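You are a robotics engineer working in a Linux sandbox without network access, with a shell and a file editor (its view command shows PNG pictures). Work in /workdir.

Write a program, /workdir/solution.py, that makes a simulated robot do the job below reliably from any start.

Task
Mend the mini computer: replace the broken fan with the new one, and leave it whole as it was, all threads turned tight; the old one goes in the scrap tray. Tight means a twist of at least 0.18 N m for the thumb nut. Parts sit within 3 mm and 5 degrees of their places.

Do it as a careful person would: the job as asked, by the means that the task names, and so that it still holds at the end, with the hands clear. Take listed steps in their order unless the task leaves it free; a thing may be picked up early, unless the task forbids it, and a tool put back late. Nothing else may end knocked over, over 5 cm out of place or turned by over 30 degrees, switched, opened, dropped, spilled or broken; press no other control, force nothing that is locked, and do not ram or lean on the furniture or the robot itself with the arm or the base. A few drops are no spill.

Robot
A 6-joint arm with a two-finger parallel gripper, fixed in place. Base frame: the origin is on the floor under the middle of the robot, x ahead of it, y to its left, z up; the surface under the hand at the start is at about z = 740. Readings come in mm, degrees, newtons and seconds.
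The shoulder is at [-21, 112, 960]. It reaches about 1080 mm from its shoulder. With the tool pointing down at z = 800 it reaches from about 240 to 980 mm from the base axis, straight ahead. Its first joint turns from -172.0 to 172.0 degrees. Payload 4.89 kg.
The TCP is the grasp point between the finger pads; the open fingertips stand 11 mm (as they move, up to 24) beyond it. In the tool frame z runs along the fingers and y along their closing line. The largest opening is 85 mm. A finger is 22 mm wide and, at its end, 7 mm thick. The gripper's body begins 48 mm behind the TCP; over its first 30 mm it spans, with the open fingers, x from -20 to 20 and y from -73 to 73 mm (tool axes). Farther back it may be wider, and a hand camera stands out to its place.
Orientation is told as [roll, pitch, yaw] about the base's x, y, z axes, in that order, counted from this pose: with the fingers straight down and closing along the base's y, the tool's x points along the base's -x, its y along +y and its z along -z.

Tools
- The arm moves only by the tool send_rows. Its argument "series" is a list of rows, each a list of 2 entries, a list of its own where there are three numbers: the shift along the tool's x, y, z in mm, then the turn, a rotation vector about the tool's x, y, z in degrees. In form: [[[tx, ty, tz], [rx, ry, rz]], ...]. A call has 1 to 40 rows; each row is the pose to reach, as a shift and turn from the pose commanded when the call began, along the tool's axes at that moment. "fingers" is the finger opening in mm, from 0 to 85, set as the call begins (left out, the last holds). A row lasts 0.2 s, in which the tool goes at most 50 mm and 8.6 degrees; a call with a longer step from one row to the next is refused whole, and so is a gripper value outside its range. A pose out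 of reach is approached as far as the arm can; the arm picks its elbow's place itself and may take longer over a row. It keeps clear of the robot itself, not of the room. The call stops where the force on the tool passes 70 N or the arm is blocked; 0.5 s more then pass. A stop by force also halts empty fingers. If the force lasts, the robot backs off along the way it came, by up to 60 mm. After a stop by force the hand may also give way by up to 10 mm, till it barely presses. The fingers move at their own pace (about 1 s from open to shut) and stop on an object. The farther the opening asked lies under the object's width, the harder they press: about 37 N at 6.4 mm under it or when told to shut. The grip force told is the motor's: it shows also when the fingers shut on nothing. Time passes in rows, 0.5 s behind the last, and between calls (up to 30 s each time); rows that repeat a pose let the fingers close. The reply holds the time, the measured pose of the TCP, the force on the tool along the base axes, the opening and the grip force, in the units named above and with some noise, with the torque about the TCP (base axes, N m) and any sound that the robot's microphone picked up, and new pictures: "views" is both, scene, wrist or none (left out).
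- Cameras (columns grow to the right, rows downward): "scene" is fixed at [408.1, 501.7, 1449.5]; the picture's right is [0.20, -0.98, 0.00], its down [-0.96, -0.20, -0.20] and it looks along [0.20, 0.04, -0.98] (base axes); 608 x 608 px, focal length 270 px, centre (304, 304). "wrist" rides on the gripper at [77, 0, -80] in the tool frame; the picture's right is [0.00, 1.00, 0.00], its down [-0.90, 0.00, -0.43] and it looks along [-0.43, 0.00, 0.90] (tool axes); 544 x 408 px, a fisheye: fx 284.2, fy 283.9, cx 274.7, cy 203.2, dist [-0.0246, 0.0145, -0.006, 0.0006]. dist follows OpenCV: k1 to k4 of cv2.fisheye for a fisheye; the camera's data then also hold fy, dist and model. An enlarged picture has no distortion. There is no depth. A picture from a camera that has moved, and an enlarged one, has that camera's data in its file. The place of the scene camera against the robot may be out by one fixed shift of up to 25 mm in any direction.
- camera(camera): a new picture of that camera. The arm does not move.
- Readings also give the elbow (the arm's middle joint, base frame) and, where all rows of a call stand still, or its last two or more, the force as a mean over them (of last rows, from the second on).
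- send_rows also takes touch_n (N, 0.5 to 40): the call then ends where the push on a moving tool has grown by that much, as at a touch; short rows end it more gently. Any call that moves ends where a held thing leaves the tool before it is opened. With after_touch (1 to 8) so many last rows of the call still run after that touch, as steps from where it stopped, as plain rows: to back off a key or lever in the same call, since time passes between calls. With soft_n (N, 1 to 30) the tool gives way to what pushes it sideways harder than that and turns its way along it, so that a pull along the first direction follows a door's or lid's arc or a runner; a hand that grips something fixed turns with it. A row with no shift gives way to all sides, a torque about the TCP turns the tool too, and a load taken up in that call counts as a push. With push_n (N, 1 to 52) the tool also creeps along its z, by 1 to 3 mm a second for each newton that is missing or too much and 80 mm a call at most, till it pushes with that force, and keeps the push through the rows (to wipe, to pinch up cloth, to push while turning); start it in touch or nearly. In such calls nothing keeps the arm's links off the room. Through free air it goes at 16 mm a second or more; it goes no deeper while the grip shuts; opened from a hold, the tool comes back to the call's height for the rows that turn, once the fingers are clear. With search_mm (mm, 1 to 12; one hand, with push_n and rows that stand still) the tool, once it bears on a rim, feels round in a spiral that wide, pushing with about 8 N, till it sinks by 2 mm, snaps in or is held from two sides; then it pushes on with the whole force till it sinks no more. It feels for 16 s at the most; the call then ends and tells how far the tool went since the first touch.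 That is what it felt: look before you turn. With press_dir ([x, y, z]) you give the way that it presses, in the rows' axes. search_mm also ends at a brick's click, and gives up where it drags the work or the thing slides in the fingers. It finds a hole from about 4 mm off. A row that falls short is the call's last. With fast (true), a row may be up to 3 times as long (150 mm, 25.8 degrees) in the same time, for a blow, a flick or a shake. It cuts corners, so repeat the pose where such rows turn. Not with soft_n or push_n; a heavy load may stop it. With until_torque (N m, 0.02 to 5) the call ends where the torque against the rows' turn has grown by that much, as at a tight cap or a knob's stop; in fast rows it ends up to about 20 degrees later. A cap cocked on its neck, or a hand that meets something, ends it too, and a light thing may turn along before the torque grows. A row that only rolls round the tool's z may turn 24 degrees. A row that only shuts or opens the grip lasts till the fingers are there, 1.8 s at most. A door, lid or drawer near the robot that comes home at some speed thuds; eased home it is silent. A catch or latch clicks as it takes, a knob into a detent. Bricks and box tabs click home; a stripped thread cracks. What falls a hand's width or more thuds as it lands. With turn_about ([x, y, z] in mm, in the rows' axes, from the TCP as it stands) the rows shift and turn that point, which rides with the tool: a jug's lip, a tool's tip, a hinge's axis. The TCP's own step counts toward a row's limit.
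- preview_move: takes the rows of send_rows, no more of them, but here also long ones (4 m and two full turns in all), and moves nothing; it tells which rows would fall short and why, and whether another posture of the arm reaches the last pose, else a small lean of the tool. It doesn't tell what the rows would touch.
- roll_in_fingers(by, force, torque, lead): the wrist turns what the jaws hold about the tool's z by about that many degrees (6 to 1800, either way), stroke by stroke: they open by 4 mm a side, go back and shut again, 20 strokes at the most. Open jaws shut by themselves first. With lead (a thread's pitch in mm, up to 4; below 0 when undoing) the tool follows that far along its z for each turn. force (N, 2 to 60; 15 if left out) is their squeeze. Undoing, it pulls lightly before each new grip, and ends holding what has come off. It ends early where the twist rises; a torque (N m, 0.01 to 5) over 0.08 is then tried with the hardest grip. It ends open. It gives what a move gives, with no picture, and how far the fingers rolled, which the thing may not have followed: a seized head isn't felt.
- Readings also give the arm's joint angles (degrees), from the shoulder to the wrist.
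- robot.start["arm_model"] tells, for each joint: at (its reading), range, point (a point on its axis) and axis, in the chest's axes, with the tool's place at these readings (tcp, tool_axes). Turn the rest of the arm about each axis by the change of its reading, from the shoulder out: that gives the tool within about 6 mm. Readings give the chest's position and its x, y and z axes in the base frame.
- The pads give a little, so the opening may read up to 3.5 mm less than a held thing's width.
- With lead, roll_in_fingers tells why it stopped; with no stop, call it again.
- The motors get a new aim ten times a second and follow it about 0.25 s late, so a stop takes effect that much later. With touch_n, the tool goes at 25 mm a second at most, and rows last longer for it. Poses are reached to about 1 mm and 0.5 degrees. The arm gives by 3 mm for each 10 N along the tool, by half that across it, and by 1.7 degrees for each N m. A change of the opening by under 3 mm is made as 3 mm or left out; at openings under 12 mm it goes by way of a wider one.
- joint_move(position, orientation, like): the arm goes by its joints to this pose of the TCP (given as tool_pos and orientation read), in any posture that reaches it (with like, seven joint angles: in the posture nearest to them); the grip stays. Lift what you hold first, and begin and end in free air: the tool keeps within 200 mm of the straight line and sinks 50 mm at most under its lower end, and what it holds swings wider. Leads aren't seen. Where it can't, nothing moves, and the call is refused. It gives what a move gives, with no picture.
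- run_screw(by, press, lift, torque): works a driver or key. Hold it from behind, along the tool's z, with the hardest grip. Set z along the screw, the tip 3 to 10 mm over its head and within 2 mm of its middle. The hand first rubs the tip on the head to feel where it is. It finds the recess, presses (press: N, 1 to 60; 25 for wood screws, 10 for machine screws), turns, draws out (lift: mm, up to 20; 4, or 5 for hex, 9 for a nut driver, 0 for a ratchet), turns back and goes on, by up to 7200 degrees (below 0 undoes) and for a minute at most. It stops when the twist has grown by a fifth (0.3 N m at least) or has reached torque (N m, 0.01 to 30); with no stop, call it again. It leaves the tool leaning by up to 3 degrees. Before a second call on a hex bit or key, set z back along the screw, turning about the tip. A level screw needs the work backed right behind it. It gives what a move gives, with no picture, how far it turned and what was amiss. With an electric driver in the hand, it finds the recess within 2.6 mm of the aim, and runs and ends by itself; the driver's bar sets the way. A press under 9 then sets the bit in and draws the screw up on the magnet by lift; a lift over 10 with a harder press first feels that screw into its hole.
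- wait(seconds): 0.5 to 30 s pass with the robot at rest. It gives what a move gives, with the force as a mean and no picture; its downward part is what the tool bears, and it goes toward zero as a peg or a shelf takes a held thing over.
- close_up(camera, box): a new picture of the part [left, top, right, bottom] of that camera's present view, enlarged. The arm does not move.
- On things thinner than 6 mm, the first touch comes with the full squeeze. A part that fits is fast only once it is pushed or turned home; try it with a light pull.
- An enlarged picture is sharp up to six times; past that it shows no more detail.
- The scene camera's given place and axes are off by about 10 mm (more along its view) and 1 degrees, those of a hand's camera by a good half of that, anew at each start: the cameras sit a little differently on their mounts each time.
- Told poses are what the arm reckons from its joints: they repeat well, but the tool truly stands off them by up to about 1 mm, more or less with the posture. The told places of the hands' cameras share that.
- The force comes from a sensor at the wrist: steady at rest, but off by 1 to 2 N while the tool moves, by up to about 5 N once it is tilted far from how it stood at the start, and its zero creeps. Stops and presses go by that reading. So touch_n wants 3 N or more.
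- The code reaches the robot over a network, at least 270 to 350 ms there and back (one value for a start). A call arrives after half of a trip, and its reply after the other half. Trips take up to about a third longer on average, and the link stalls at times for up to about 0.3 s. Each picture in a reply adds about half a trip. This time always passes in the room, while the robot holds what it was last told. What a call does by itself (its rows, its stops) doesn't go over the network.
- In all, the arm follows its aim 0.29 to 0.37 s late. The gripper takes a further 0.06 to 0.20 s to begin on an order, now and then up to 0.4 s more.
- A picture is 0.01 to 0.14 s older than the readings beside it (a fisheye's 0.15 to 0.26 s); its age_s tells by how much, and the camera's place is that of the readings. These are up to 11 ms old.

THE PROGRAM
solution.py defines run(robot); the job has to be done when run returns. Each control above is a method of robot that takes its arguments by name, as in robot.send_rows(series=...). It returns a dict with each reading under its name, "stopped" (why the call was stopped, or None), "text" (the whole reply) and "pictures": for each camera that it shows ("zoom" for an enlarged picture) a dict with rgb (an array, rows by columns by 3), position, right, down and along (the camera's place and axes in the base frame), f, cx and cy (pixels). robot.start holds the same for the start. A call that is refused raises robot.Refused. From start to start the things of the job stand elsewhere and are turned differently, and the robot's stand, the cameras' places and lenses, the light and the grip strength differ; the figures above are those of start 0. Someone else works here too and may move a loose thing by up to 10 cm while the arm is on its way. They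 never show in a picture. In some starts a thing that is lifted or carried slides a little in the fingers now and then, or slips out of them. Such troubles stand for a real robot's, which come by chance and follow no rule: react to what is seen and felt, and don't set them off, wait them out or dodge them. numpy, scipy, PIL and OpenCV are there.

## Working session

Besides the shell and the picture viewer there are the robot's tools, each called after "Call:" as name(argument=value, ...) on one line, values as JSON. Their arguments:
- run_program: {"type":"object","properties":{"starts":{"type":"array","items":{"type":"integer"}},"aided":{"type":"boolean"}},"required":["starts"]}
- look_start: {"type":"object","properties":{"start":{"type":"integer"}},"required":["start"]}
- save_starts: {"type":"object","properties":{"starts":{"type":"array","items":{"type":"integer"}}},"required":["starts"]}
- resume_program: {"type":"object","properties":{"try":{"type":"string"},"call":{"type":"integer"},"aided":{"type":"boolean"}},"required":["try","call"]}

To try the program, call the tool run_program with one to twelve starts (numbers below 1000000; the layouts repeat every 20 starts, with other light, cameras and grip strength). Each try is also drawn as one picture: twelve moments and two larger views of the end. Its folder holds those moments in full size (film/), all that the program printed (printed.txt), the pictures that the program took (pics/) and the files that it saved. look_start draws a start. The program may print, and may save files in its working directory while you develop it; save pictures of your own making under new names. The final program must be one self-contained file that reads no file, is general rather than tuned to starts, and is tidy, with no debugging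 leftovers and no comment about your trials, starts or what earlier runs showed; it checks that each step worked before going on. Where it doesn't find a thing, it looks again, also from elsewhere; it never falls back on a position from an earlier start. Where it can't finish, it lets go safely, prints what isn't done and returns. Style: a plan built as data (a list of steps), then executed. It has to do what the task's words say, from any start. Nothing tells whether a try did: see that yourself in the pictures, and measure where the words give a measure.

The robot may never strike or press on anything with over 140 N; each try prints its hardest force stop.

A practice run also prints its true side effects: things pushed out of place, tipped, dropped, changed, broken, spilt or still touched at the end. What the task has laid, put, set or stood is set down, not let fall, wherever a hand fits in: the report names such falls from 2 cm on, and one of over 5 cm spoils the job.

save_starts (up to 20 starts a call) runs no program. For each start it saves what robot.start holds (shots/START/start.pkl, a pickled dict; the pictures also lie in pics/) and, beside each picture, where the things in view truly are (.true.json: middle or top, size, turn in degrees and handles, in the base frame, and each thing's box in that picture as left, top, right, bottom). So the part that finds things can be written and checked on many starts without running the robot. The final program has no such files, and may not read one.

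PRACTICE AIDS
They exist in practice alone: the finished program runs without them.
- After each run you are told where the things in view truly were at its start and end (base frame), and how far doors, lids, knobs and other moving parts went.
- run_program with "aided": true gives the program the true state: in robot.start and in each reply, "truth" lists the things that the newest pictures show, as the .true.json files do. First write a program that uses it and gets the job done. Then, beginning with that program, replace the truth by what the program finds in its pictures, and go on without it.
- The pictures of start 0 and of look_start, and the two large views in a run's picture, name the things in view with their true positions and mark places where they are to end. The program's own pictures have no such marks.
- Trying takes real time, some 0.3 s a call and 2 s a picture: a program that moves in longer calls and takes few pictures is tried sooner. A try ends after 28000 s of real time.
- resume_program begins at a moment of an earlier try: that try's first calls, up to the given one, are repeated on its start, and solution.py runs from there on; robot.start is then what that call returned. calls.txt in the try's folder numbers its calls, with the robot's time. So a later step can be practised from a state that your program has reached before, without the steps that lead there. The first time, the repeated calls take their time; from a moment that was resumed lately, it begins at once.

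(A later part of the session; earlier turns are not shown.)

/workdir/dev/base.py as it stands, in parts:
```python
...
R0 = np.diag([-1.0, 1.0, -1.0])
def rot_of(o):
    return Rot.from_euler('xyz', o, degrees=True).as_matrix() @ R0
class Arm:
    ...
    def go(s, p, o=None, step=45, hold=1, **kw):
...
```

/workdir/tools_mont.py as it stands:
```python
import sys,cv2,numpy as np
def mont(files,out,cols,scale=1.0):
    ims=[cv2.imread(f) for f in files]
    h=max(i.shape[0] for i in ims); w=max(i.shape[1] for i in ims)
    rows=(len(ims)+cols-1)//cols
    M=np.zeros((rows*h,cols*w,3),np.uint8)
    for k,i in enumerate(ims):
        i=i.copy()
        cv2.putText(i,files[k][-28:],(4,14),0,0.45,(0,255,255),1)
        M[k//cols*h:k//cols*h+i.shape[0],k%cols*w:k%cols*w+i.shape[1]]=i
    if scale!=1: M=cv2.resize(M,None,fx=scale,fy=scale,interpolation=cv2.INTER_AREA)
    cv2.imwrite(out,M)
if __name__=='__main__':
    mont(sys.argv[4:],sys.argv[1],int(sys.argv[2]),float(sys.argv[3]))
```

Call:
run_program(starts=[0], aided=true)

```text
start 0: the program ran to its end; ended at 29 s after 20 calls; force stops 0; side effects: none; picture: runs/003_start0/film.png
truly, at the start (base frame, mm): new fan middle [576.0, 429.0, 747.0], turned 66.0 degrees; drive caddy middle [638.0, 250.0, 783.0], turned -90.0 degrees; red brace middle [638.0, 250.0, 792.0], turned -90.0 degrees; blue air duct middle [661.0, 250.0, 767.0], turned -90.0 degrees; thumb nut middle [638.0, 318.0, 803.0], turned -90.0 degrees; thumb nut middle [638.0, 182.0, 803.0], turned -90.0 degrees; scrap tray top [708.0, 480.0, 744.0], turned -90.0 degrees; open computer case middle [638.0, 250.0, 772.0], turned -90.0 degrees; scrap tray middle [708.0, 480.0, 755.0], turned -90.0 degrees
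truly, at the end (base frame, mm): new fan middle [576.0, 429.0, 747.0], turned 66.0 degrees; drive caddy middle [638.0, 250.0, 783.0], turned -90.0 degrees; red brace middle [638.0, 250.0, 792.0], turned -90.0 degrees; blue air duct middle [661.0, 250.0, 767.0], turned -90.0 degrees; thumb nut middle [638.0, 318.0, 803.0], turned -90.0 degrees; thumb nut middle [638.0, 182.0, 803.0], turned -90.0 degrees; scrap tray top [708.0, 480.0, 744.0], turned -90.0 degrees; open computer case middle [638.0, 250.0, 772.0], turned -90.0 degrees; scrap tray middle [708.0, 480.0, 755.0], turned -90.0 degrees; mini computer leaflet middle [897.0, 192.0, 873.0], turned -91.0 degrees
```

```bash
cd /workdir/runs/003_start0/pics; ls; python3 - <<'E'
import cv2,glob,numpy as np
fs=sorted(glob.glob('*zoom.png'))
for i,f in enumerate(fs[:8]):
    cv2.imwrite(f'/tmp/l{i}.png',cv2.imread(f)[::-1,::-1])
E
cd /workdir; python3 tools_mont.py m1.png 4 1 /tmp/l?.png; python3 tools_mont.py m2.png 2 1.3 $(ls runs/003_start0/pics/*zoom.png | tail -4)
```

```text
000_scene.json
000_scene.png
000_wrist.json
000_wrist.png
002_wrist.json
002_wrist.png
003_zoom.json
003_zoom.png
005_zoom.json
005_zoom.png
006_zoom.json
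006_zoom.png
007_zoom.json
007_zoom.png
008_zoom.json
008_zoom.png
009_zoom.json
009_zoom.png
010_zoom.json
010_zoom.png
011_zoom.json
011_zoom.png
014_wrist.json
014_wrist.png
015_zoom.json
015_zoom.png
016_zoom.json
016_zoom.png
017_wrist.json
017_wrist.png
019_wrist.json
019_wrist.png
020_zoom.json
020_zoom.png
023_wrist.json
023_wrist.png
024_zoom.json
024_zoom.png
```

View /workdir/m1.png

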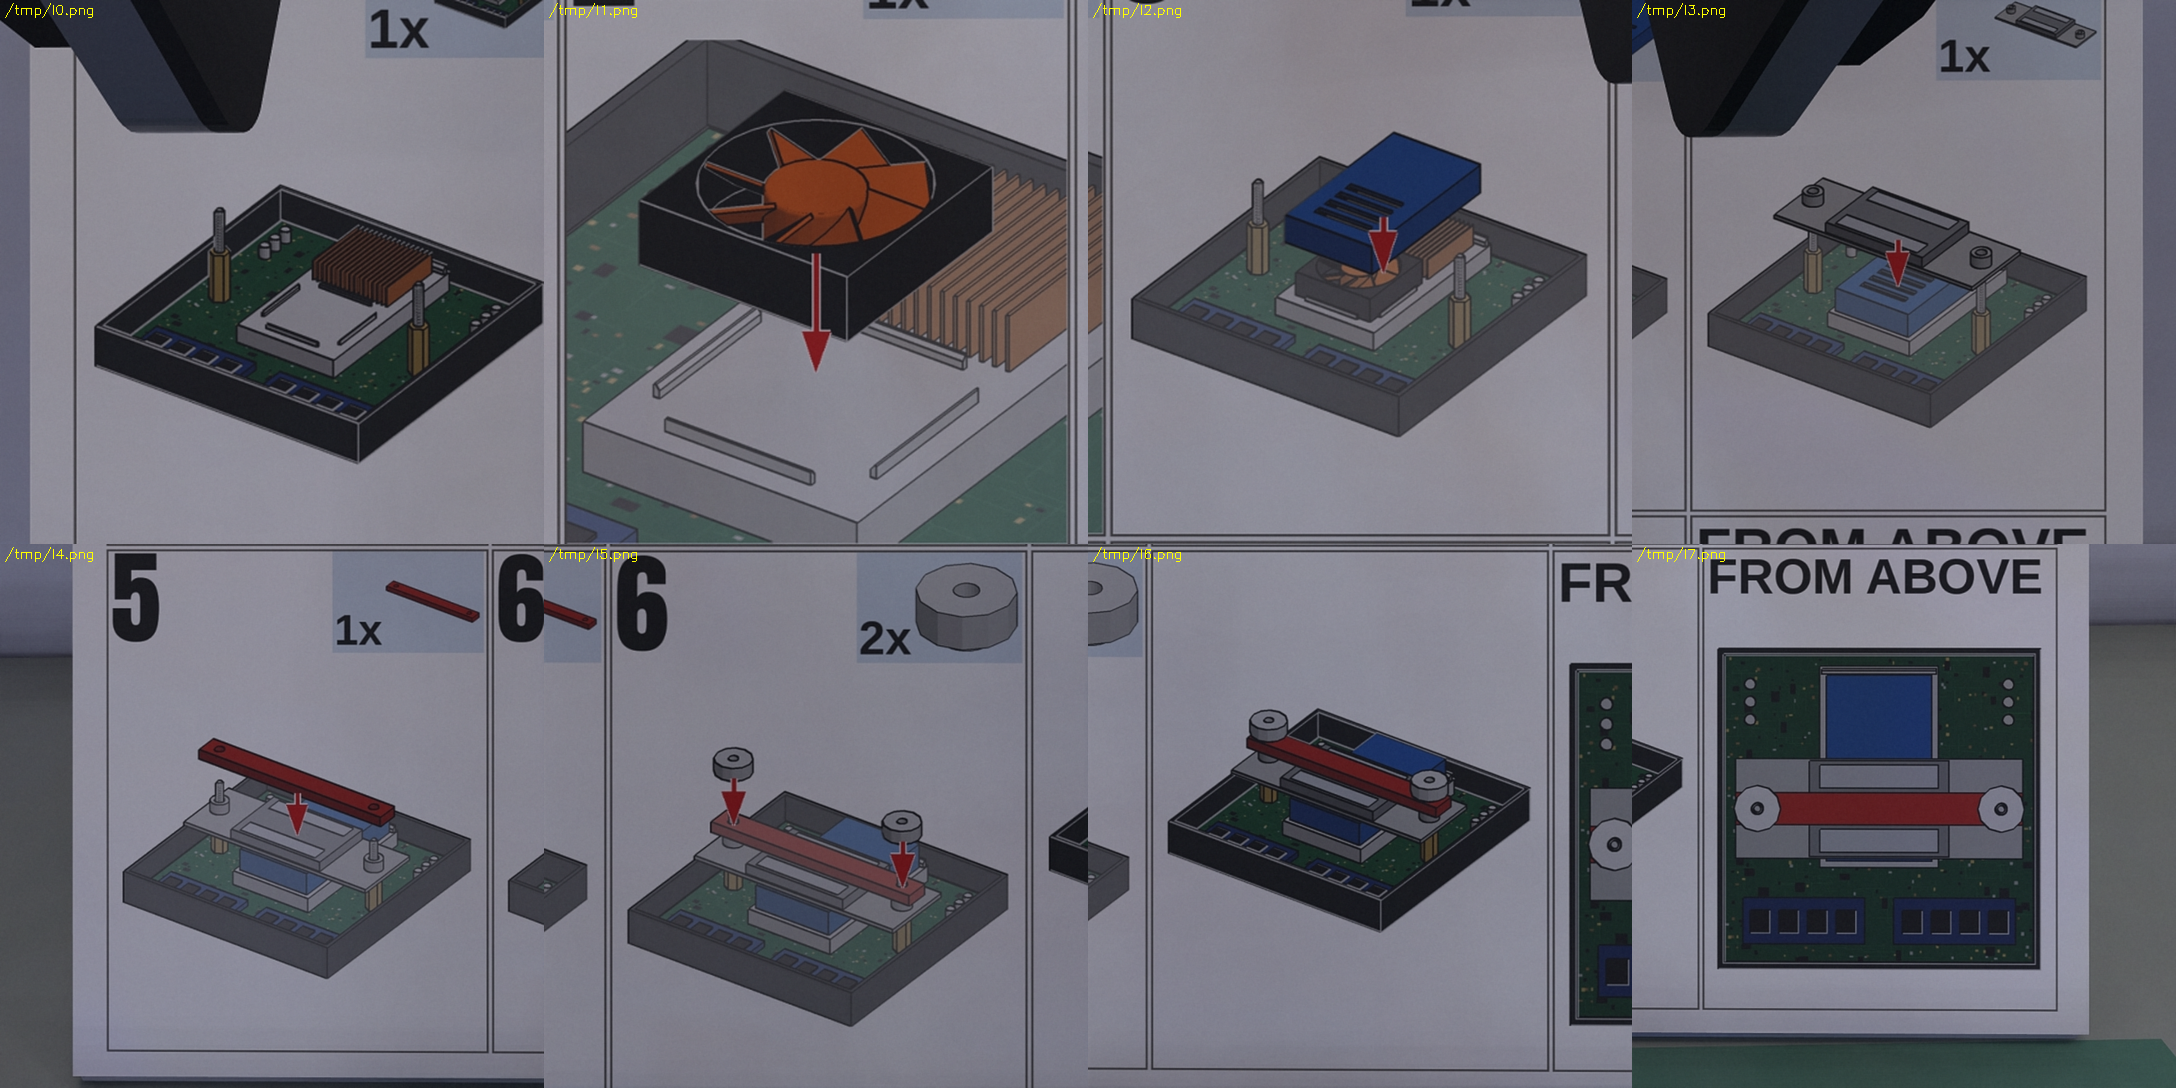

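View /workdir/m2.png

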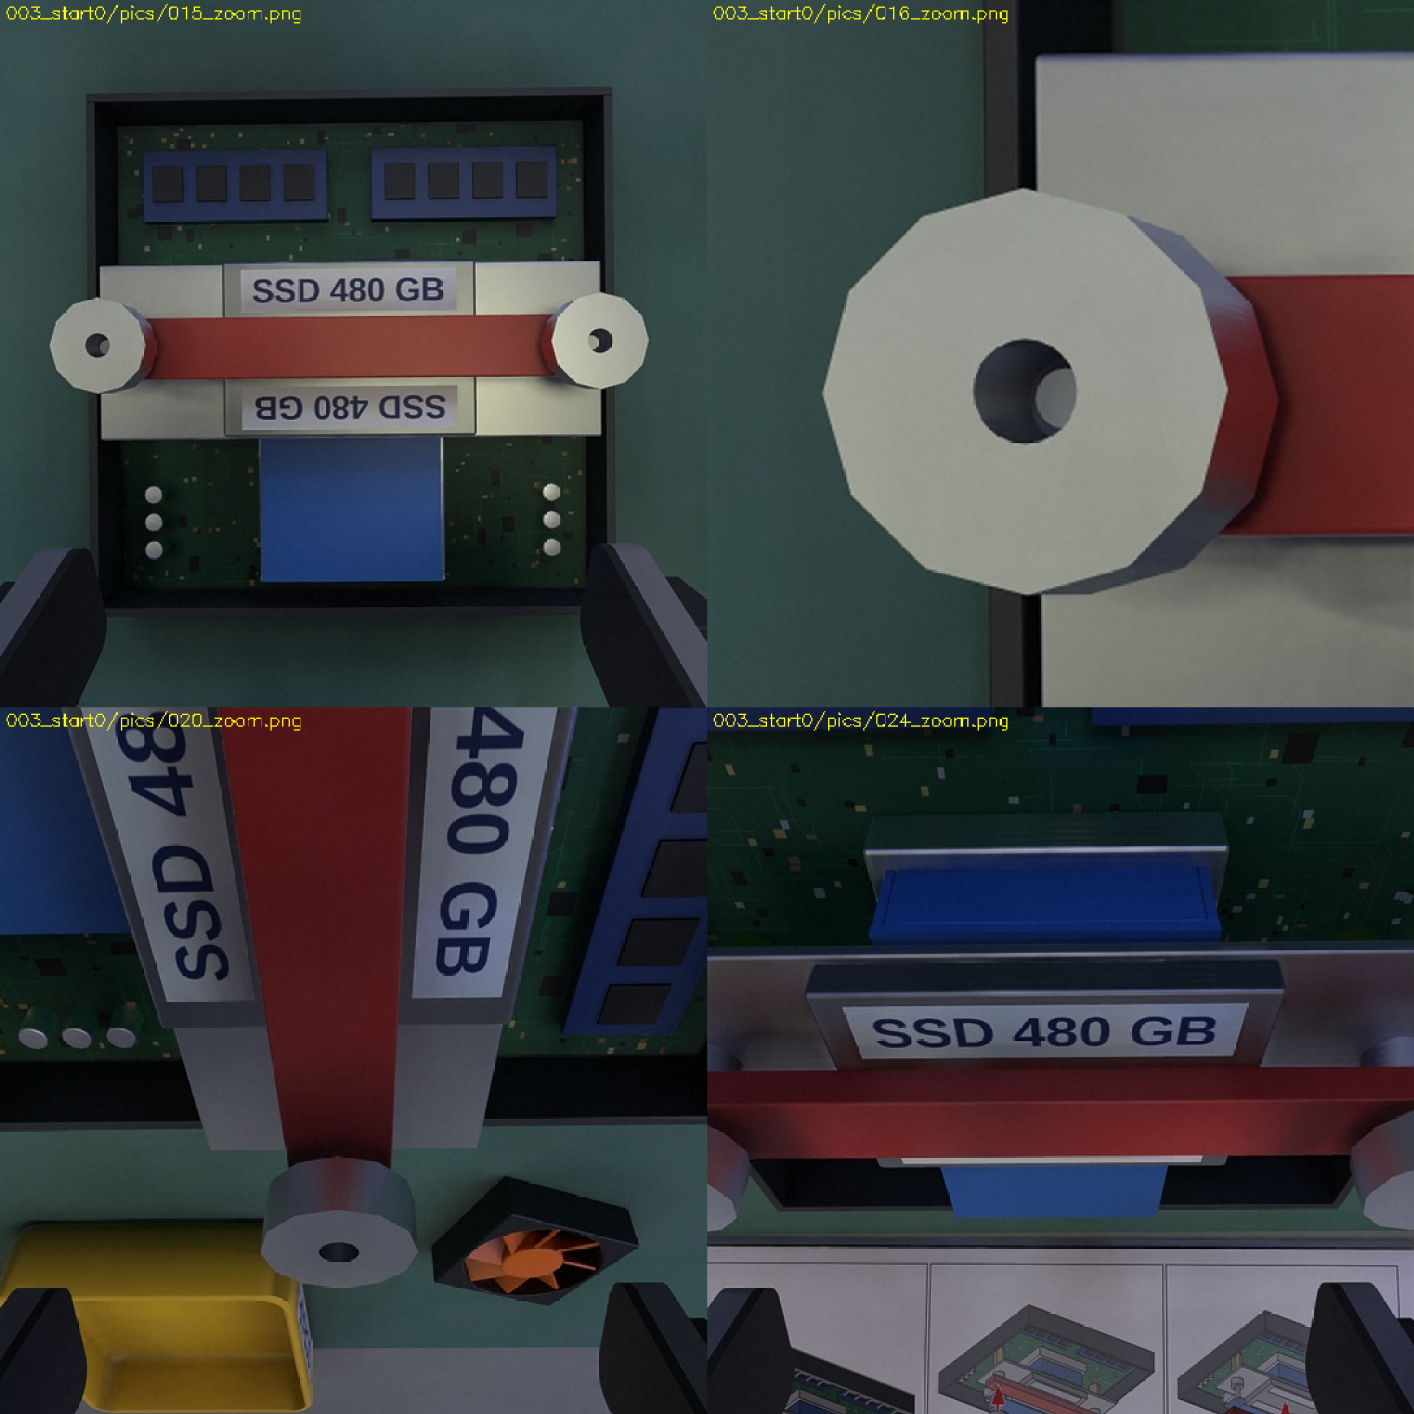

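```bash
cd /workdir; cat >> dev/base.py <<'E'
def show(tag, rep):
    t = [l for l in rep['text'].split('\n') if not l.startswith(('chest','elbow','joint'))]
    print('---', tag, '|', ' | '.join(t), '| stopped:', rep['stopped'])
def truth(rep, name=''):
    for t in rep.get('truth', []):
        if name in t['name']: print('    T', t['name'], t.get('centre', t.get('top')), t['size'], t['yaw'], t.get('tilt'), t.get('foot_top_z'))
def tip(w): return 11 + math.sqrt(57.5**2 - (w/2-5.5)**2) - 44
E
cat dev/base.py > solution.py; cat >> solution.py <<'E'
def run(robot):
    a = Arm(robot)
    print(robot.start['truth'])
    a.go([520, 250, 900], [0,0,0])
    for w in (85, 60, 26):
        a.go([480, 250, 740+tip(w)+10], fingers=w, hold=5)
        r=a.go([480, 250, 740+tip(w)-5], step=1, touch_n=3)
        show(f'touch {w} exp {740+tip(w):.1f}', r)
        show('w', robot.wait(seconds=0.5))
        a.go([480, 250, 790])
    a.go([520, 250, 900], fingers=40)
    a.go([638, 318, 860])
    show('at', a.go([638, 318, 822.5], step=10, views='wrist', hold=3))
    for i in range(6):
        r = robot.roll_in_fingers(by=-360, lead=-1.0, force=30)
        show('roll', r); print({k:v for k,v in r.items() if k not in ('text','pictures','truth')} if i==0 else '')
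        r = robot.close_up(camera='wrist', box=[215,240,335,360]); truth(r,'nut')
E
```

```text
(no output)
```

Call:
run_program(starts=[0], aided=true)

```text
start 0: the program ran to its end; ended at 278 s after 28 calls; force stops 0; side effects: none; picture: runs/004_start0/film.png
truly, at the start (base frame, mm): new fan middle [576.0, 429.0, 747.0], turned 66.0 degrees; drive caddy middle [638.0, 250.0, 783.0], turned -90.0 degrees; red brace middle [638.0, 250.0, 792.0], turned -90.0 degrees; blue air duct middle [661.0, 250.0, 767.0], turned -90.0 degrees; thumb nut middle [638.0, 318.0, 803.0], turned -90.0 degrees; thumb nut middle [638.0, 182.0, 803.0], turned -90.0 degrees; scrap tray top [708.0, 480.0, 744.0], turned -90.0 degrees; open computer case middle [638.0, 250.0, 772.0], turned -90.0 degrees; scrap tray middle [708.0, 480.0, 755.0], turned -90.0 degrees
truly, at the end (base frame, mm): new fan middle [576.0, 429.0, 747.0], turned 66.0 degrees; drive caddy middle [638.0, 250.0, 783.0], turned -90.0 degrees; red brace middle [638.0, 250.0, 792.0], turned -90.0 degrees; blue air duct middle [661.0, 250.0, 767.0], turned -90.0 degrees; thumb nut middle [638.0, 318.0, 809.0], turned -95.0 degrees; thumb nut middle [638.0, 182.0, 803.0], turned -90.0 degrees; scrap tray top [708.0, 480.0, 744.0], turned -90.0 degrees; open computer case middle [638.0, 250.0, 772.0], turned -90.0 degrees; scrap tray middle [708.0, 480.0, 755.0], turned -90.0 degrees; mini computer leaflet middle [897.0, 192.0, 873.0], turned -91.0 degrees
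': [-0.1, 0.1, 960.1], 'chest axes': [[1.0, 0.0, 0.0], [0.0, 1.0, 0.0], [0.0, 0.0, 1.0]], 'fingers rolled': -360.0, 'strokes': 4}
    T thumb nut [638.0, 318.0, 804.0] [26.0, 26.0, 14.0] -90.0 0 [797.0, 811.0]
    T thumb nut [638.0, 182.0, 803.0] [26.0, 26.0, 14.0] -90.0 0 [796.0, 810.0]
--- roll | clock: 114.8 | tool_pos: [638.3, 318.1, 825.0] | orientation: [-0.6, 0.2, 0.3] | contact_force: [0.0, 0.7, 0.2] | mean force: [0.11, 0.7, 0.09] | torque: [-0.13, -0.02, 0.02] | grip_width: 38.9 | gripper_force: 0.0 | fingers rolled: -360.0 | strokes: 4 | stopped: None

    T thumb nut [638.0, 318.0, 805.0] [26.0, 26.0, 14.0] -90.0 0 [798.0, 812.0]
    T thumb nut [638.0, 182.0, 803.0] [26.0, 26.0, 14.0] -90.0 0 [796.0, 810.0]
--- roll | clock: 155.6 | tool_pos: [638.1, 318.3, 826.5] | orientation: [-0.9, 0.2, 0.3] | contact_force: [0.2, 0.2, 0.7] | mean force: [0.31, 0.16, 0.72] | torque: [-0.02, 0.04, 0.02] | grip_width: 38.9 | gripper_force: 0.1 | fingers rolled: -360.0 | strokes: 4 | stopped: None

    T thumb nut [638.0, 318.0, 806.0] [26.0, 26.0, 14.0] -91.0 0 [799.0, 813.0]
    T thumb nut [638.0, 182.0, 803.0] [26.0, 26.0, 14.0] -90.0 0 [796.0, 810.0]
--- roll | clock: 196.4 | tool_pos: [638.2, 318.5, 827.4] | orientation: [-1.3, 0.1, 0.2] | contact_force: [0.3, 0.3, 0.2] | mean force: [0.35, 0.26, 0.04] | torque: [-0.06, 0.05, 0.01] | grip_width: 38.9 | gripper_force: 0.0 | fingers rolled: -360.0 | strokes: 4 | stopped: None

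    T thumb nut [638.0, 318.0, 807.0] [26.0, 26.0, 14.0] -91.0 0 [800.0, 814.0]
    T thumb nut [638.0, 182.0, 803.0] [26.0, 26.0, 14.0] -90.0 0 [796.0, 810.0]
--- roll | clock: 237.1 | tool_pos: [638.1, 318.8, 828.1] | orientation: [-1.6, 0.1, -0.1] | contact_force: [0.7, 0.4, 0.2] | mean force: [0.65, 0.4, 0.09] | torque: [-0.06, 0.09, -0.01] | grip_width: 38.9 | gripper_force: 0.0 | fingers rolled: -360.0 | strokes: 4 | stopped: None

    T thumb nut [638.0, 318.0, 808.0] [26.0, 26.0, 14.0] -93.0 0 [801.0, 815.0]
    T thumb nut [638.0, 182.0, 803.0] [26.0, 26.0, 14.0] -90.0 0 [796.0, 810.0]
--- roll | clock: 277.4 | tool_pos: [638.2, 318.7, 828.8] | orientation: [-2.4, -0.1, 0.0] | contact_force: [-0.2, 0.6, 0.5] | mean force: [-0.07, 0.55, 0.38] | torque: [-0.09, -0.03, 0.03] | grip_width: 38.9 | gripper_force: 0.0 | fingers rolled: -360.0 | strokes: 4 | stopped: None

    T thumb nut [638.0, 318.0, 809.0] [26.0, 26.0, 14.0] -95.0 0 [802.0, 816.0]
    T thumb nut [638.0, 182.0, 803.0] [26.0, 26.0, 14.0] -90.0 0 [796.0, 810.0]
```

```bash
cd /workdir; cat runs/004_start0/printed.txt | cut -c1-900
```

```text
[{'name': 'new fan', 'centre': [576.0, 429.0, 747.0], 'size': [50.0, 50.0, 15.0], 'yaw': 66.0, 'tilt': 0, 'foot_top_z': [740.0, 755.0]}, {'name': 'drive caddy', 'centre': [638.0, 250.0, 783.0], 'size': [160.0, 56.0, 12.0], 'yaw': -90.0, 'tilt': 0, 'foot_top_z': [777.0, 788.0]}, {'name': 'red brace', 'centre': [638.0, 250.0, 792.0], 'size': [160.0, 18.0, 8.0], 'yaw': -90.0, 'tilt': 0, 'foot_top_z': [788.0, 796.0]}, {'name': 'blue air duct', 'centre': [661.0, 250.0, 767.0], 'size': [59.0, 104.0, 18.0], 'yaw': -90.0, 'tilt': 0, 'foot_top_z': [758.0, 776.0]}, {'name': 'thumb nut', 'centre': [638.0, 318.0, 803.0], 'size': [26.0, 26.0, 14.0], 'yaw': -90.0, 'tilt': 0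, 'foot_top_z': [796.0, 810.0]}, {'name': 'thumb nut', 'centre': [638.0, 182.0, 803.0], 'size': [26.0, 26.0, 14.0], 'yaw': -90.0, 'tilt': 0, 'foot_top_z': [796.0, 810.0]}, {'name': 'scrap tray', 'top': [708.0, 480.0, 744.0], 'size':
--- touch 85 exp 751.0 | clock: 8.7 | tool_pos: [480.1, 249.8, 750.6] | orientation: [0.0, 0.0, 0.0] | contact_force: [0.8, 0.5, 0.4] | torque: [-0.06, 0.09, 0.03] | grip_width: 85.2 | gripper_force: 0.0 | stopped in row 13: the force on the tool changed by as much as was asked; the commanded pose now lies on the row's line, as far along as the tool got | stopped: stopped in row 13: the force on the tool changed by as much as was asked; the commanded pose now lies on the row's line, as far along as the tool got
--- w | clock: 10.2 | tool_pos: [480.1, 249.8, 750.7] | orientation: [0.0, 0.0, 0.0] | contact_force: [0.4, 0.3, 0.3] | mean force: [0.58, 0.28, 0.35] | torque: [-0.04, 0.05, 0.03] | grip_width: 85.2 | gripper_force: 0.0 | stopped: None
--- touch 60 exp 759.0 | clock: 17.4 | tool_pos: [480.1, 249.8, 758.5] | orientation: [0.0, 0.0, 0.0] | contact_force: [0.2, 0.1, 0.6] | torque: [0.0, 0.01, 0.02] | grip_width: 60.4 | gripper_force: 0.0 | stopped in row 13: the force on the tool changed by as much as was asked; the commanded pose now lies on the row's line, as far along as the tool got | stopped: stopped in row 13: the force on the tool changed by as much as was asked; the commanded pose now lies on the row's line, as far along as the tool got
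--- w | clock: 18.9 | tool_pos: [480.1, 249.8, 758.5] | orientation: [0.0, 0.0, 0.0] | contact_force: [-0.2, 0.1, 0.3] | mean force: [-0.1, 0.02, 0.21] | torque: [-0.02, -0.02, 0.02] | grip_width: 60.4 | gripper_force: 0.1 | stopped: None
--- touch 26 exp 764.0 | clock: 26.1 | tool_pos: [479.7, 250.2, 763.5] | orientation: [0.0, 0.0, 0.0] | contact_force: [0.6, 0.0, 0.5] | torque: [-0.01, 0.08, 0.02] | grip_width: 26.4 | gripper_force: 0.1 | stopped in row 13: the force on the tool changed by as much as was asked; the commanded pose now lies on the row's line, as far along as the tool got | stopped: stopped in row 13: the force on the tool changed by as much as was asked; the commanded pose now lies on the row's line, as far along as the tool got
--- w | clock: 27.5 | tool_pos: [479.7, 250.2, 763.5] | orientation: [0.0, 0.0, 0.0] | contact_force: [0.4, 0.0, 0.1] | mean force: [0.45, 0.11, 0.15] | torque: [0.02, 0.07, 0.02] | grip_width: 26.4 | gripper_force: 0.0 | stopped: None
--- at | clock: 35.3 | tool_pos: [638.0, 317.9, 822.0] | orientation: [0.0, 0.0, 0.0] | contact_force: [0.3, 0.1, 0.2] | mean force: [0.34, 0.25, 0.12] | torque: [-0.02, 0.03, 0.02] | grip_width: 40.4 | gripper_force: 0.1 | stopped: None
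--- roll | clock: 75.1 | tool_pos: [638.4, 318.1, 823.4] | orientation: [-0.3, -0.2, 0.2] | contact_force: [0.4, -0.1, 0.2] | mean force: [0.3, -0.11, 0.19] | torque: [-0.01, 0.03, 0.02] | grip_width: 38.9 | gripper_force: 0.1 | fingers rolled: -360.0 | strokes: 4 | stopped: None
{'stopped': None, 'clock': 75.1, 'tool_pos': [638.4, 318.1, 823.4], 'orientation': [-0.3, -0.2, 0.2], 'contact_force': [0.4, -0.1, 0.2], 'mean force': [0.3, -0.11, 0.19], 'torque': [-0.01, 0.03, 0.02], 'grip_width': 38.9, 'gripper_force': 0.1, 'joint angles': [17.2, 34.4, 0.0, 94.2, 128.8, 90.3, 17.0], 'elbow': [287.9, 78.1, 1310.0], 'chest position': [-0.1, 0.1, 960.1], 'chest axes': [[1.0, 0.0, 0.0], [0.0, 1.0, 0.0], [0.0, 0.0, 1.0]], 'fingers rolled': -360.0, 'strokes': 4}
    T thumb nut [638.0, 318.0, 804.0] [26.0, 26.0, 14.0] -90.0 0 [797.0, 811.0]
    T thumb nut [638.0, 182.0, 803.0] [26.0, 26.0, 14.0] -90.0 0 [796.0, 810.0]
--- roll | clock: 114.8 | tool_pos: [638.3, 318.1, 825.0] | orientation: [-0.6, 0.2, 0.3] | contact_force: [0.0, 0.7, 0.2] | mean force: [0.11, 0.7, 0.09] | torque: [-0.13, -0.02, 0.02] | grip_width: 38.9 | gripper_force: 0.0 | fingers rolled: -360.0 | strokes: 4 | stopped: None

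    T thumb nut [638.0, 318.0, 805.0] [26.0, 26.0, 14.0] -90.0 0 [798.0, 812.0]
    T thumb nut [638.0, 182.0, 803.0] [26.0, 26.0, 14.0] -90.0 0 [796.0, 810.0]
--- roll | clock: 155.6 | tool_pos: [638.1, 318.3, 826.5] | orientation: [-0.9, 0.2, 0.3] | contact_force: [0.2, 0.2, 0.7] | mean force: [0.31, 0.16, 0.72] | torque: [-0.02, 0.04, 0.02] | grip_width: 38.9 | gripper_force: 0.1 | fingers rolled: -360.0 | strokes: 4 | stopped: None

    T thumb nut [638.0, 318.0, 806.0] [26.0, 26.0, 14.0] -91.0 0 [799.0, 813.0]
    T thumb nut [638.0, 182.0, 803.0] [26.0, 26.0, 14.0] -90.0 0 [796.0, 810.0]
--- roll | clock: 196.4 | tool_pos: [638.2, 318.5, 827.4] | orientation: [-1.3, 0.1, 0.2] | contact_force: [0.3, 0.3, 0.2] | mean force: [0.35, 0.26, 0.04] | torque: [-0.06, 0.05, 0.01] | grip_width: 38.9 | gripper_force: 0.0 | fingers rolled: -360.0 | strokes: 4 | stopped: None

    T thumb nut [638.0, 318.0, 807.0] [26.0, 26.0, 14.0] -91.0 0 [800.0, 814.0]
    T thumb nut [638.0, 182.0, 803.0] [26.0, 26.0, 14.0] -90.0 0 [796.0, 810.0]
--- roll | clock: 237.1 | tool_pos: [638.1, 318.8, 828.1] | orientation: [-1.6, 0.1, -0.1] | contact_force: [0.7, 0.4, 0.2] | mean force: [0.65, 0.4, 0.09] | torque: [-0.06, 0.09, -0.01] | grip_width: 38.9 | gripper_force: 0.0 | fingers rolled: -360.0 | strokes: 4 | stopped: None

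    T thumb nut [638.0, 318.0, 808.0] [26.0, 26.0, 14.0] -93.0 0 [801.0, 815.0]
    T thumb nut [638.0, 182.0, 803.0] [26.0, 26.0, 14.0] -90.0 0 [796.0, 810.0]
--- roll | clock: 277.4 | tool_pos: [638.2, 318.7, 828.8] | orientation: [-2.4, -0.1, 0.0] | contact_force: [-0.2, 0.6, 0.5] | mean force: [-0.07, 0.55, 0.38] | torque: [-0.09, -0.03, 0.03] | grip_width: 38.9 | gripper_force: 0.0 | fingers rolled: -360.0 | strokes: 4 | stopped: None

    T thumb nut [638.0, 318.0, 809.0] [26.0, 26.0, 14.0] -95.0 0 [802.0, 816.0]
    T thumb nut [638.0, 182.0, 803.0] [26.0, 26.0, 14.0] -90.0 0 [796.0, 810.0]
```

```bash
cd /workdir; cat >> dev/base.py <<'E'
def roll(a, deg, dz=0.0, hold=2, step=24, **kw):
    """turn by deg of yaw (ccw from above), rising dz"""
    n = math.ceil(abs(deg)/step)
    rows = [[[0,0,-dz*k/n],[0,0,-deg*k/n]] for k in range(1,n+1)]
    rows += [rows[-1]]*hold
    rep = a.r.send_rows(series=rows, **kw)
    if rep['stopped']:
        a.p = np.array(rep['tool_pos'], float); a.R = rot_of(rep['orientation'])
    else:
        a.p = a.p + a.R @ np.array([0,0,-dz]); a.R = a.R @ Rot.from_rotvec([0,0,-deg],degrees=True).as_matrix()
    return rep
def grip(a, w, n=1, **kw):
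    return a.r.send_rows(series=[[[0,0,0],[0,0,0]]]*n, fingers=w, **kw)
E
cat dev/base.py > solution.py; cat >> solution.py <<'E'
def run(robot):
    a = Arm(robot)
    a.go([638, 318, 880], fingers=34)
    show('r', roll(a, -120))
    show('at', a.go([638, 318, 822.5], step=10, hold=3))
    for i in range(13):
        show('grip', grip(a, 15))
        try:
            r = roll(a, 300, 0.833+1.0, hold=3)
        except robot.Refused as e:
            print('refused', e)
            r = roll(a, 300, 0, hold=0)
            r = a.go(a.p+[0,0,1.833], hold=3)
        show('roll', r)
        if r['mean force'][2] > -1.0: break
        show('open', grip(a, 34))
        a.go(a.p-[0,0,1.0], hold=0)
        show('back', roll(a, -300, hold=0))
    r = robot.close_up(camera='wrist', box=[215,240,335,360]); truth(r,'nut')
    show('up', a.go(a.p+[0,0,15], step=2, touch_n=6, views='wrist'))
    r = robot.close_up(camera='wrist', box=[215,240,335,380]); truth(r,'nut')
E
```

```text
(no output)
```

Call:
run_program(starts=[0], aided=true)

```text
start 0: the program ran to its end; ended at 55 s after 23 calls; force stops 0; side effects: mc nut0 is still touched; picture: runs/005_start0/film.png
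truly, at the start (base frame, mm): new fan middle [576.0, 429.0, 747.0], turned 66.0 degrees; drive caddy middle [638.0, 250.0, 783.0], turned -90.0 degrees; red brace middle [638.0, 250.0, 792.0], turned -90.0 degrees; blue air duct middle [661.0, 250.0, 767.0], turned -90.0 degrees; thumb nut middle [638.0, 318.0, 803.0], turned -90.0 degrees; thumb nut middle [638.0, 182.0, 803.0], turned -90.0 degrees; scrap tray top [708.0, 480.0, 744.0], turned -90.0 degrees; open computer case middle [638.0, 250.0, 772.0], turned -90.0 degrees; scrap tray middle [708.0, 480.0, 755.0], turned -90.0 degrees
truly, at the end (base frame, mm): new fan middle [576.0, 429.0, 747.0], turned 66.0 degrees; drive caddy middle [638.0, 251.0, 783.0], turned -90.0 degrees; red brace middle [638.0, 251.0, 792.0], turned -90.0 degrees; blue air duct middle [661.0, 251.0, 767.0], turned -90.0 degrees; thumb nut middle [638.0, 319.0, 807.0], turned 23.0 degrees; thumb nut middle [638.0, 183.0, 803.0], turned -90.0 degrees; scrap tray top [708.0, 480.0, 744.0], turned -90.0 degrees; open computer case middle [638.0, 251.0, 772.0], turned -90.0 degrees; scrap tray middle [708.0, 480.0, 755.0], turned -90.0 degrees; mini computer leaflet middle [897.0, 192.0, 873.0], turned -91.0 degrees
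e: 0.1 | stopped: None
--- back | clock: 32.9 | tool_pos: [638.2, 318.0, 824.3] | orientation: [0.0, -0.2, -120.0] | contact_force: [0.3, 0.2, -0.1] | torque: [-0.01, 0.01, 0.0] | grip_width: 34.4 | gripper_force: 0.0 | stopped: None
--- grip | clock: 34.5 | tool_pos: [638.0, 318.2, 824.4] | orientation: [-0.1, -0.2, -119.9] | contact_force: [-1.1, 1.3, 0.1] | mean force: [-0.4, 0.84, 0.04] | torque: [-0.04, 0.01, 0.03] | grip_width: 25.6 | gripper_force: 36.4 | stopped: None
--- roll | clock: 38.8 | tool_pos: [638.1, 318.1, 825.3] | orientation: [0.0, -0.2, 179.8] | contact_force: [0.4, -0.2, -3.1] | mean force: [0.41, 0.24, -2.95] | torque: [0.0, 0.06, -0.01] | grip_width: 25.6 | gripper_force: 36.9 | stopped: None
--- open | clock: 40.5 | tool_pos: [638.0, 318.1, 826.5] | orientation: [0.0, -0.2, 179.8] | contact_force: [0.2, 0.4, -0.3] | mean force: [0.19, 0.23, -1.07] | torque: [-0.06, 0.02, -0.01] | grip_width: 34.8 | gripper_force: 0.2 | stopped: None
--- back | clock: 45.4 | tool_pos: [638.0, 317.8, 824.5] | orientation: [0.0, 0.0, -120.1] | contact_force: [0.1, 0.2, -0.3] | torque: [-0.03, 0.02, 0.02] | grip_width: 34.8 | gripper_force: 0.2 | stopped: None
--- grip | clock: 47.1 | tool_pos: [637.9, 317.8, 824.6] | orientation: [0.0, 0.0, -120.0] | contact_force: [0.0, 0.5, -0.2] | mean force: [0.02, 0.29, -0.13] | torque: [-0.03, 0.05, 0.01] | grip_width: 24.0 | gripper_force: 31.9 | stopped: None
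--- roll | clock: 52.2 | tool_pos: [637.8, 318.2, 825.6] | orientation: [-0.1, 0.0, 179.9] | contact_force: [0.0, 0.3, -2.7] | mean force: [-0.11, 0.13, -0.51] | torque: [-0.04, -0.05, 0.0] | grip_width: 24.0 | gripper_force: 31.1 | stopped: None
    T thumb nut [638.0, 318.0, 807.0] [26.0, 26.0, 14.0] 23.0 0 [800.0, 814.0]
    T thumb nut [638.0, 182.0, 803.0] [26.0, 26.0, 14.0] -90.0 0 [796.0, 810.0]
--- up | clock: 54.5 | tool_pos: [638.0, 318.8, 825.7] | orientation: [0.1, 0.0, 180.0] | contact_force: [-1.5, 3.1, -5.1] | torque: [-0.15, -0.03, 0.0] | grip_width: 24.0 | gripper_force: 31.1 | stopped in row 4: the force on the tool changed by as much as was asked; the commanded pose now lies on the row's line, as far along as the tool got | stopped: stopped in row 4: the force on the tool changed by as much as was asked; the commanded pose now lies on the row's line, as far along as the tool got
    T thumb nut [638.0, 319.0, 807.0] [26.0, 26.0, 14.0] 23.0 0 [800.0, 814.0]
    T thumb nut [638.0, 183.0, 803.0] [26.0, 26.0, 14.0] -90.0 0 [796.0, 810.0]
```

```bash
cd /workdir; cat runs/005_start0/printed.txt | cut -c1-260 | sed 's/contact_force/F/; s/orientation/o/; s/tool_pos/p/; s/stopped: None//; s/gripper_force/gf/; s/grip_width/w/'| head -40
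```

```text
--- r | clock: 4.9 | p: [638.7, 317.7, 879.9] | o: [-0.1, 0.2, -119.9] | F: [0.3, 0.4, 0.1] | mean force: [0.21, 0.29, 0.02] | torque: [-0.08, 0.03, 0.01] | w: 33.6 | gf: 0.0 | 
--- at | clock: 7.8 | p: [637.8, 317.9, 822.7] | o: [-0.1, 0.2, -119.9] | F: [0.8, 0.1, -0.1] | mean force: [0.83, 0.13, 0.02] | torque: [-0.03, 0.12, 0.04] | w: 33.6 | gf: 0.0 | 
--- grip | clock: 9.5 | p: [637.9, 317.9, 822.8] | o: [-0.1, 0.2, -119.8] | F: [1.4, -0.6, 0.3] | mean force: [0.94, 0.09, 0.13] | torque: [-0.04, 0.12, 0.05] | w: 24.8 | gf: 33.9 | 
--- roll | clock: 14.1 | p: [638.0, 318.1, 823.5] | o: [0.2, 0.2, 179.9] | F: [0.0, -0.3, -2.5] | mean force: [0.26, 0.12, -2.52] | torque: [-0.01, 0.03, 0.01] | w: 24.0 | gf: 31.9 | 
--- open | clock: 15.6 | p: [637.9, 318.0, 824.6] | o: [0.1, 0.2, 179.9] | F: [0.3, -0.3, -0.2] | mean force: [0.28, -0.13, -0.65] | torque: [0.03, 0.03, 0.0] | w: 34.4 | gf: 0.1 | 
--- back | clock: 20.6 | p: [638.2, 318.2, 823.7] | o: [-0.2, 0.1, -119.9] | F: [0.4, -0.2, -0.1] | torque: [0.01, 0.06, -0.01] | w: 34.4 | gf: 0.0 | 
--- grip | clock: 22.2 | p: [638.3, 318.2, 823.8] | o: [-0.2, 0.1, -119.8] | F: [1.0, -0.3, 0.4] | mean force: [0.65, -0.28, 0.2] | torque: [-0.04, 0.06, -0.01] | w: 25.6 | gf: 34.0 | 
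--- roll | clock: 26.5 | p: [638.0, 317.8, 824.5] | o: [-0.1, 0.1, 179.8] | F: [0.0, 0.1, -2.8] | mean force: [0.45, 0.17, -2.77] | torque: [-0.01, 0.0, 0.03] | w: 25.6 | gf: 34.2 | 
--- open | clock: 27.9 | p: [638.3, 318.0, 825.6] | o: [-0.2, 0.1, 179.8] | F: [0.3, 0.0, 0.0] | mean force: [0.24, 0.02, -0.59] | torque: [0.0, 0.05, 0.01] | w: 34.4 | gf: 0.1 | 
--- back | clock: 32.9 | p: [638.2, 318.0, 824.3] | o: [0.0, -0.2, -120.0] | F: [0.3, 0.2, -0.1] | torque: [-0.01, 0.01, 0.0] | w: 34.4 | gf: 0.0 | 
--- grip | clock: 34.5 | p: [638.0, 318.2, 824.4] | o: [-0.1, -0.2, -119.9] | F: [-1.1, 1.3, 0.1] | mean force: [-0.4, 0.84, 0.04] | torque: [-0.04, 0.01, 0.03] | w: 25.6 | gf: 36.4 | 
--- roll | clock: 38.8 | p: [638.1, 318.1, 825.3] | o: [0.0, -0.2, 179.8] | F: [0.4, -0.2, -3.1] | mean force: [0.41, 0.24, -2.95] | torque: [0.0, 0.06, -0.01] | w: 25.6 | gf: 36.9 | 
--- open | clock: 40.5 | p: [638.0, 318.1, 826.5] | o: [0.0, -0.2, 179.8] | F: [0.2, 0.4, -0.3] | mean force: [0.19, 0.23, -1.07] | torque: [-0.06, 0.02, -0.01] | w: 34.8 | gf: 0.2 | 
--- back | clock: 45.4 | p: [638.0, 317.8, 824.5] | o: [0.0, 0.0, -120.1] | F: [0.1, 0.2, -0.3] | torque: [-0.03, 0.02, 0.02] | w: 34.8 | gf: 0.2 | 
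--- grip | clock: 47.1 | p: [637.9, 317.8, 824.6] | o: [0.0, 0.0, -120.0] | F: [0.0, 0.5, -0.2] | mean force: [0.02, 0.29, -0.13] | torque: [-0.03, 0.05, 0.01] | w: 24.0 | gf: 31.9 | 
--- roll | clock: 52.2 | p: [637.8, 318.2, 825.6] | o: [-0.1, 0.0, 179.9] | F: [0.0, 0.3, -2.7] | mean force: [-0.11, 0.13, -0.51] | torque: [-0.04, -0.05, 0.0] | w: 24.0 | gf: 31.1 | 
    T thumb nut [638.0, 318.0, 807.0] [26.0, 26.0, 14.0] 23.0 0 [800.0, 814.0]
    T thumb nut [638.0, 182.0, 803.0] [26.0, 26.0, 14.0] -90.0 0 [796.0, 810.0]
--- up | clock: 54.5 | p: [638.0, 318.8, 825.7] | o: [0.1, 0.0, 180.0] | F: [-1.5, 3.1, -5.1] | torque: [-0.15, -0.03, 0.0] | w: 24.0 | gf: 31.1 | stopped in row 4: the force on the tool changed by as much as wa
    T thumb nut [638.0, 319.0, 807.0] [26.0, 26.0, 14.0] 23.0 0 [800.0, 814.0]
    T thumb nut [638.0, 183.0, 803.0] [26.0, 26.0, 14.0] -90.0 0 [796.0, 810.0]
```

```bash
cd /workdir; cat >> dev/base.py <<'E'
import pickle
LOG=[]
def show(tag, rep):
    t = [l for l in rep['text'].split('\n') if not l.startswith(('chest','elbow','joint','clock','tool_pos','orient','contact_f','torque','grip','mean force'))]
    print(f"{tag:8s} t{rep['clock']} p{rep['tool_pos']} o{rep['orientation']} F{rep.get('mean force',rep['contact_force'])} T{rep['torque']} w{rep['grip_width']} g{rep['gripper_force']}", ' | '.join(x[:60] for x in t))
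def yaw_to(a, yaw):
    cur = Rot.from_matrix(a.R @ R0.T).as_euler('xyz', degrees=True)[2]
    cur = (cur - 17 + 180) % 360 - 180 + 17
    if abs(yaw-cur) > 0.5: roll(a, yaw-cur, hold=0)
def proj(pic, P):
    d = np.array(P,float) - pic['position']
    x,y,z = d@pic['right'], d@pic['down'], d@pic['along']
    r = math.hypot(x,y); th = math.atan2(r,z); k = pic['dist']
    t = th*(1+k[0]*th**2+k[1]*th**4+k[2]*th**6+k[3]*th**8)
    return pic['cx']+pic['f']*t*x/r, pic['cy']+pic['fy']*t*y/r
def snap(a, tag, pts=(), half=()):
    r = a.r.camera(camera='wrist'); pic = r['pictures']['wrist']
    rep = a.r.wait(seconds=0.5)
    LOG.append(dict(tag=tag, pic=pic, p=rep['tool_pos'], o=rep['orientation'], w=rep['grip_width'], truth=r.get('truth')))
    for P,h in zip(pts,half):
        u,v = proj(pic,P)
        box=[int(max(0,u-h)),int(max(0,v-h)),int(min(544,u+h)),int(min(408,v+h))]
        z = a.r.close_up(camera='wrist', box=box)['pictures']['zoom']
        LOG.append(dict(tag=tag+'_z', pic=z, p=rep['tool_pos'], o=rep['orientation'], w=rep['grip_width'], box=box))
    pickle.dump(LOG, open('log.pkl','wb'))
def unscrew(a, x, y):
    a.go([x, y, 880], fingers=34); yaw_to(a,-120)
    a.go([x, y, 822.5], step=10, hold=1)
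    for i in range(13):
        grip(a, 15)
        roll(a, 300, 0.833+0.8, hold=1)
        r = a.r.wait(seconds=0.5)
        show('roll', r)
        if r['mean force'][2] > -1.1: break
        grip(a, 34)
        roll(a, -300, -0.8, hold=0)
    show('up', a.go(a.p+[0,0,15], step=2, touch_n=4))
def lay(a, x, y, z, w):
    a.go([x,y,a.p[2]]); a.go([x,y,z+6]); show('lay',a.go([x,y,z-4], step=1.5, touch_n=3)); grip(a,w); a.go([x,y,z+60])
E
cat dev/base.py > solution.py; cat >> solution.py <<'E'
def run(robot):
    a = Arm(robot)
    a.go([638, 250, 880])
    for yaw in (-90, 0, 90, 180):
        yaw_to(a, yaw); snap(a, f'cal{yaw}', [[638,250,790]], [140])
    yaw_to(a,0)
    a.go([690, 250, 880],[0,25,0]); snap(a,'calp', [[638,250,790]], [140])
    a.go([638, 250, 880],[0,-20,0]); snap(a,'calm', [[638,250,790]], [140])
    a.go([638, 250, 880],[0,0,0])
    unscrew(a, 638, 318)
    snap(a,'nuthand',[a.p+[0,0,-15], [638,318,800]],[50,50])
    a.go(a.p+[0,0,20]); yaw_to(a,0)
    lay(a, 690, 125, 766.5, 34)
    a.go([690,125,880])
    unscrew(a, 638, 182)
    a.go(a.p+[0,0,20]); yaw_to(a,0)
    lay(a, 750, 125, 766.5, 34)
    a.go([700,125,860]); snap(a,'nuts',[[720,125,754]],[70])
    a.go([638,250,860],fingers=30); yaw_to(a,90)
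    snap(a,'brace',[[638,250,796],[638,182,800],[638,318,800]],[160,40,40])
    a.go([638,250,813],step=10); show('g',grip(a,8))
    show('up',a.go([638,250,840],step=2,touch_n=5))
    snap(a,'bracehand',[[638,250,823],[638,182,823],[638,318,823]],[200,50,50])
    lay(a,540,50,765,30)
    a.go([540,50,860]); snap(a,'bracemat',[[540,50,748]],[140])
    a.go([638,250,860],fingers=66)
    snap(a,'caddy',[[638,250,786],[638,182,790],[638,318,790]],[160,40,40])
    a.go([638,250,797.7],step=10); show('g',grip(a,46))
    show('up',a.go([638,250,835],step=2,touch_n=5))
    snap(a,'caddyhand',[[638,250,823],[638,182,823],[638,318,823]],[200,50,50])
    lay(a,610,50,761,66)
    a.go([610,50,860]); snap(a,'caddymat',[[610,50,748]],[140])
    a.go([661,250,860],fingers=68); snap(a,'duct90',[[661,250,776]],[140])
    yaw_to(a,0); snap(a,'duct',[[661,250,776]],[140])
    a.go([661,250,783],step=10); show('g',grip(a,49))
    show('up',a.go([661,250,840],step=3,touch_n=5))
    snap(a,'ducthand',[[661,250,833]],[170])
    lay(a,710,45,765,68)
    a.go([710,45,860]); snap(a,'ductmat',[[710,45,758]],[140])
    a.go([638,250,860],fingers=59); snap(a,'fan',[[638,250,770],[638,250,770]],[150,60])
    a.go([638,250,784],step=10); show('g',grip(a,40))
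    show('up',a.go([638,250,840],step=3,touch_n=5))
    snap(a,'fanhand',[[638,250,829]],[90])
    lay(a,708,480,770,59)
    a.go([708,480,860]); snap(a,'tray',[[708,480,750]],[120])
    a.go([638,250,860], fingers=85)
    for yaw in (-90, 0, 90, 180):
        yaw_to(a, yaw); snap(a, f'empty{yaw}', [[638,250,770],[650,250,760]], [150,80])
    yaw_to(a,0)
    a.go([638,250,830]); yaw_to(a,90); a.go([638,280,830],[0,-25,90]); snap(a,'stud',[[638,318,790]],[45])
    a.go([638,250,880],[0,0,90]);yaw_to(a,0);a.go([600,180,1000]); snap(a,'all')
E
```

```text
(no output)
```

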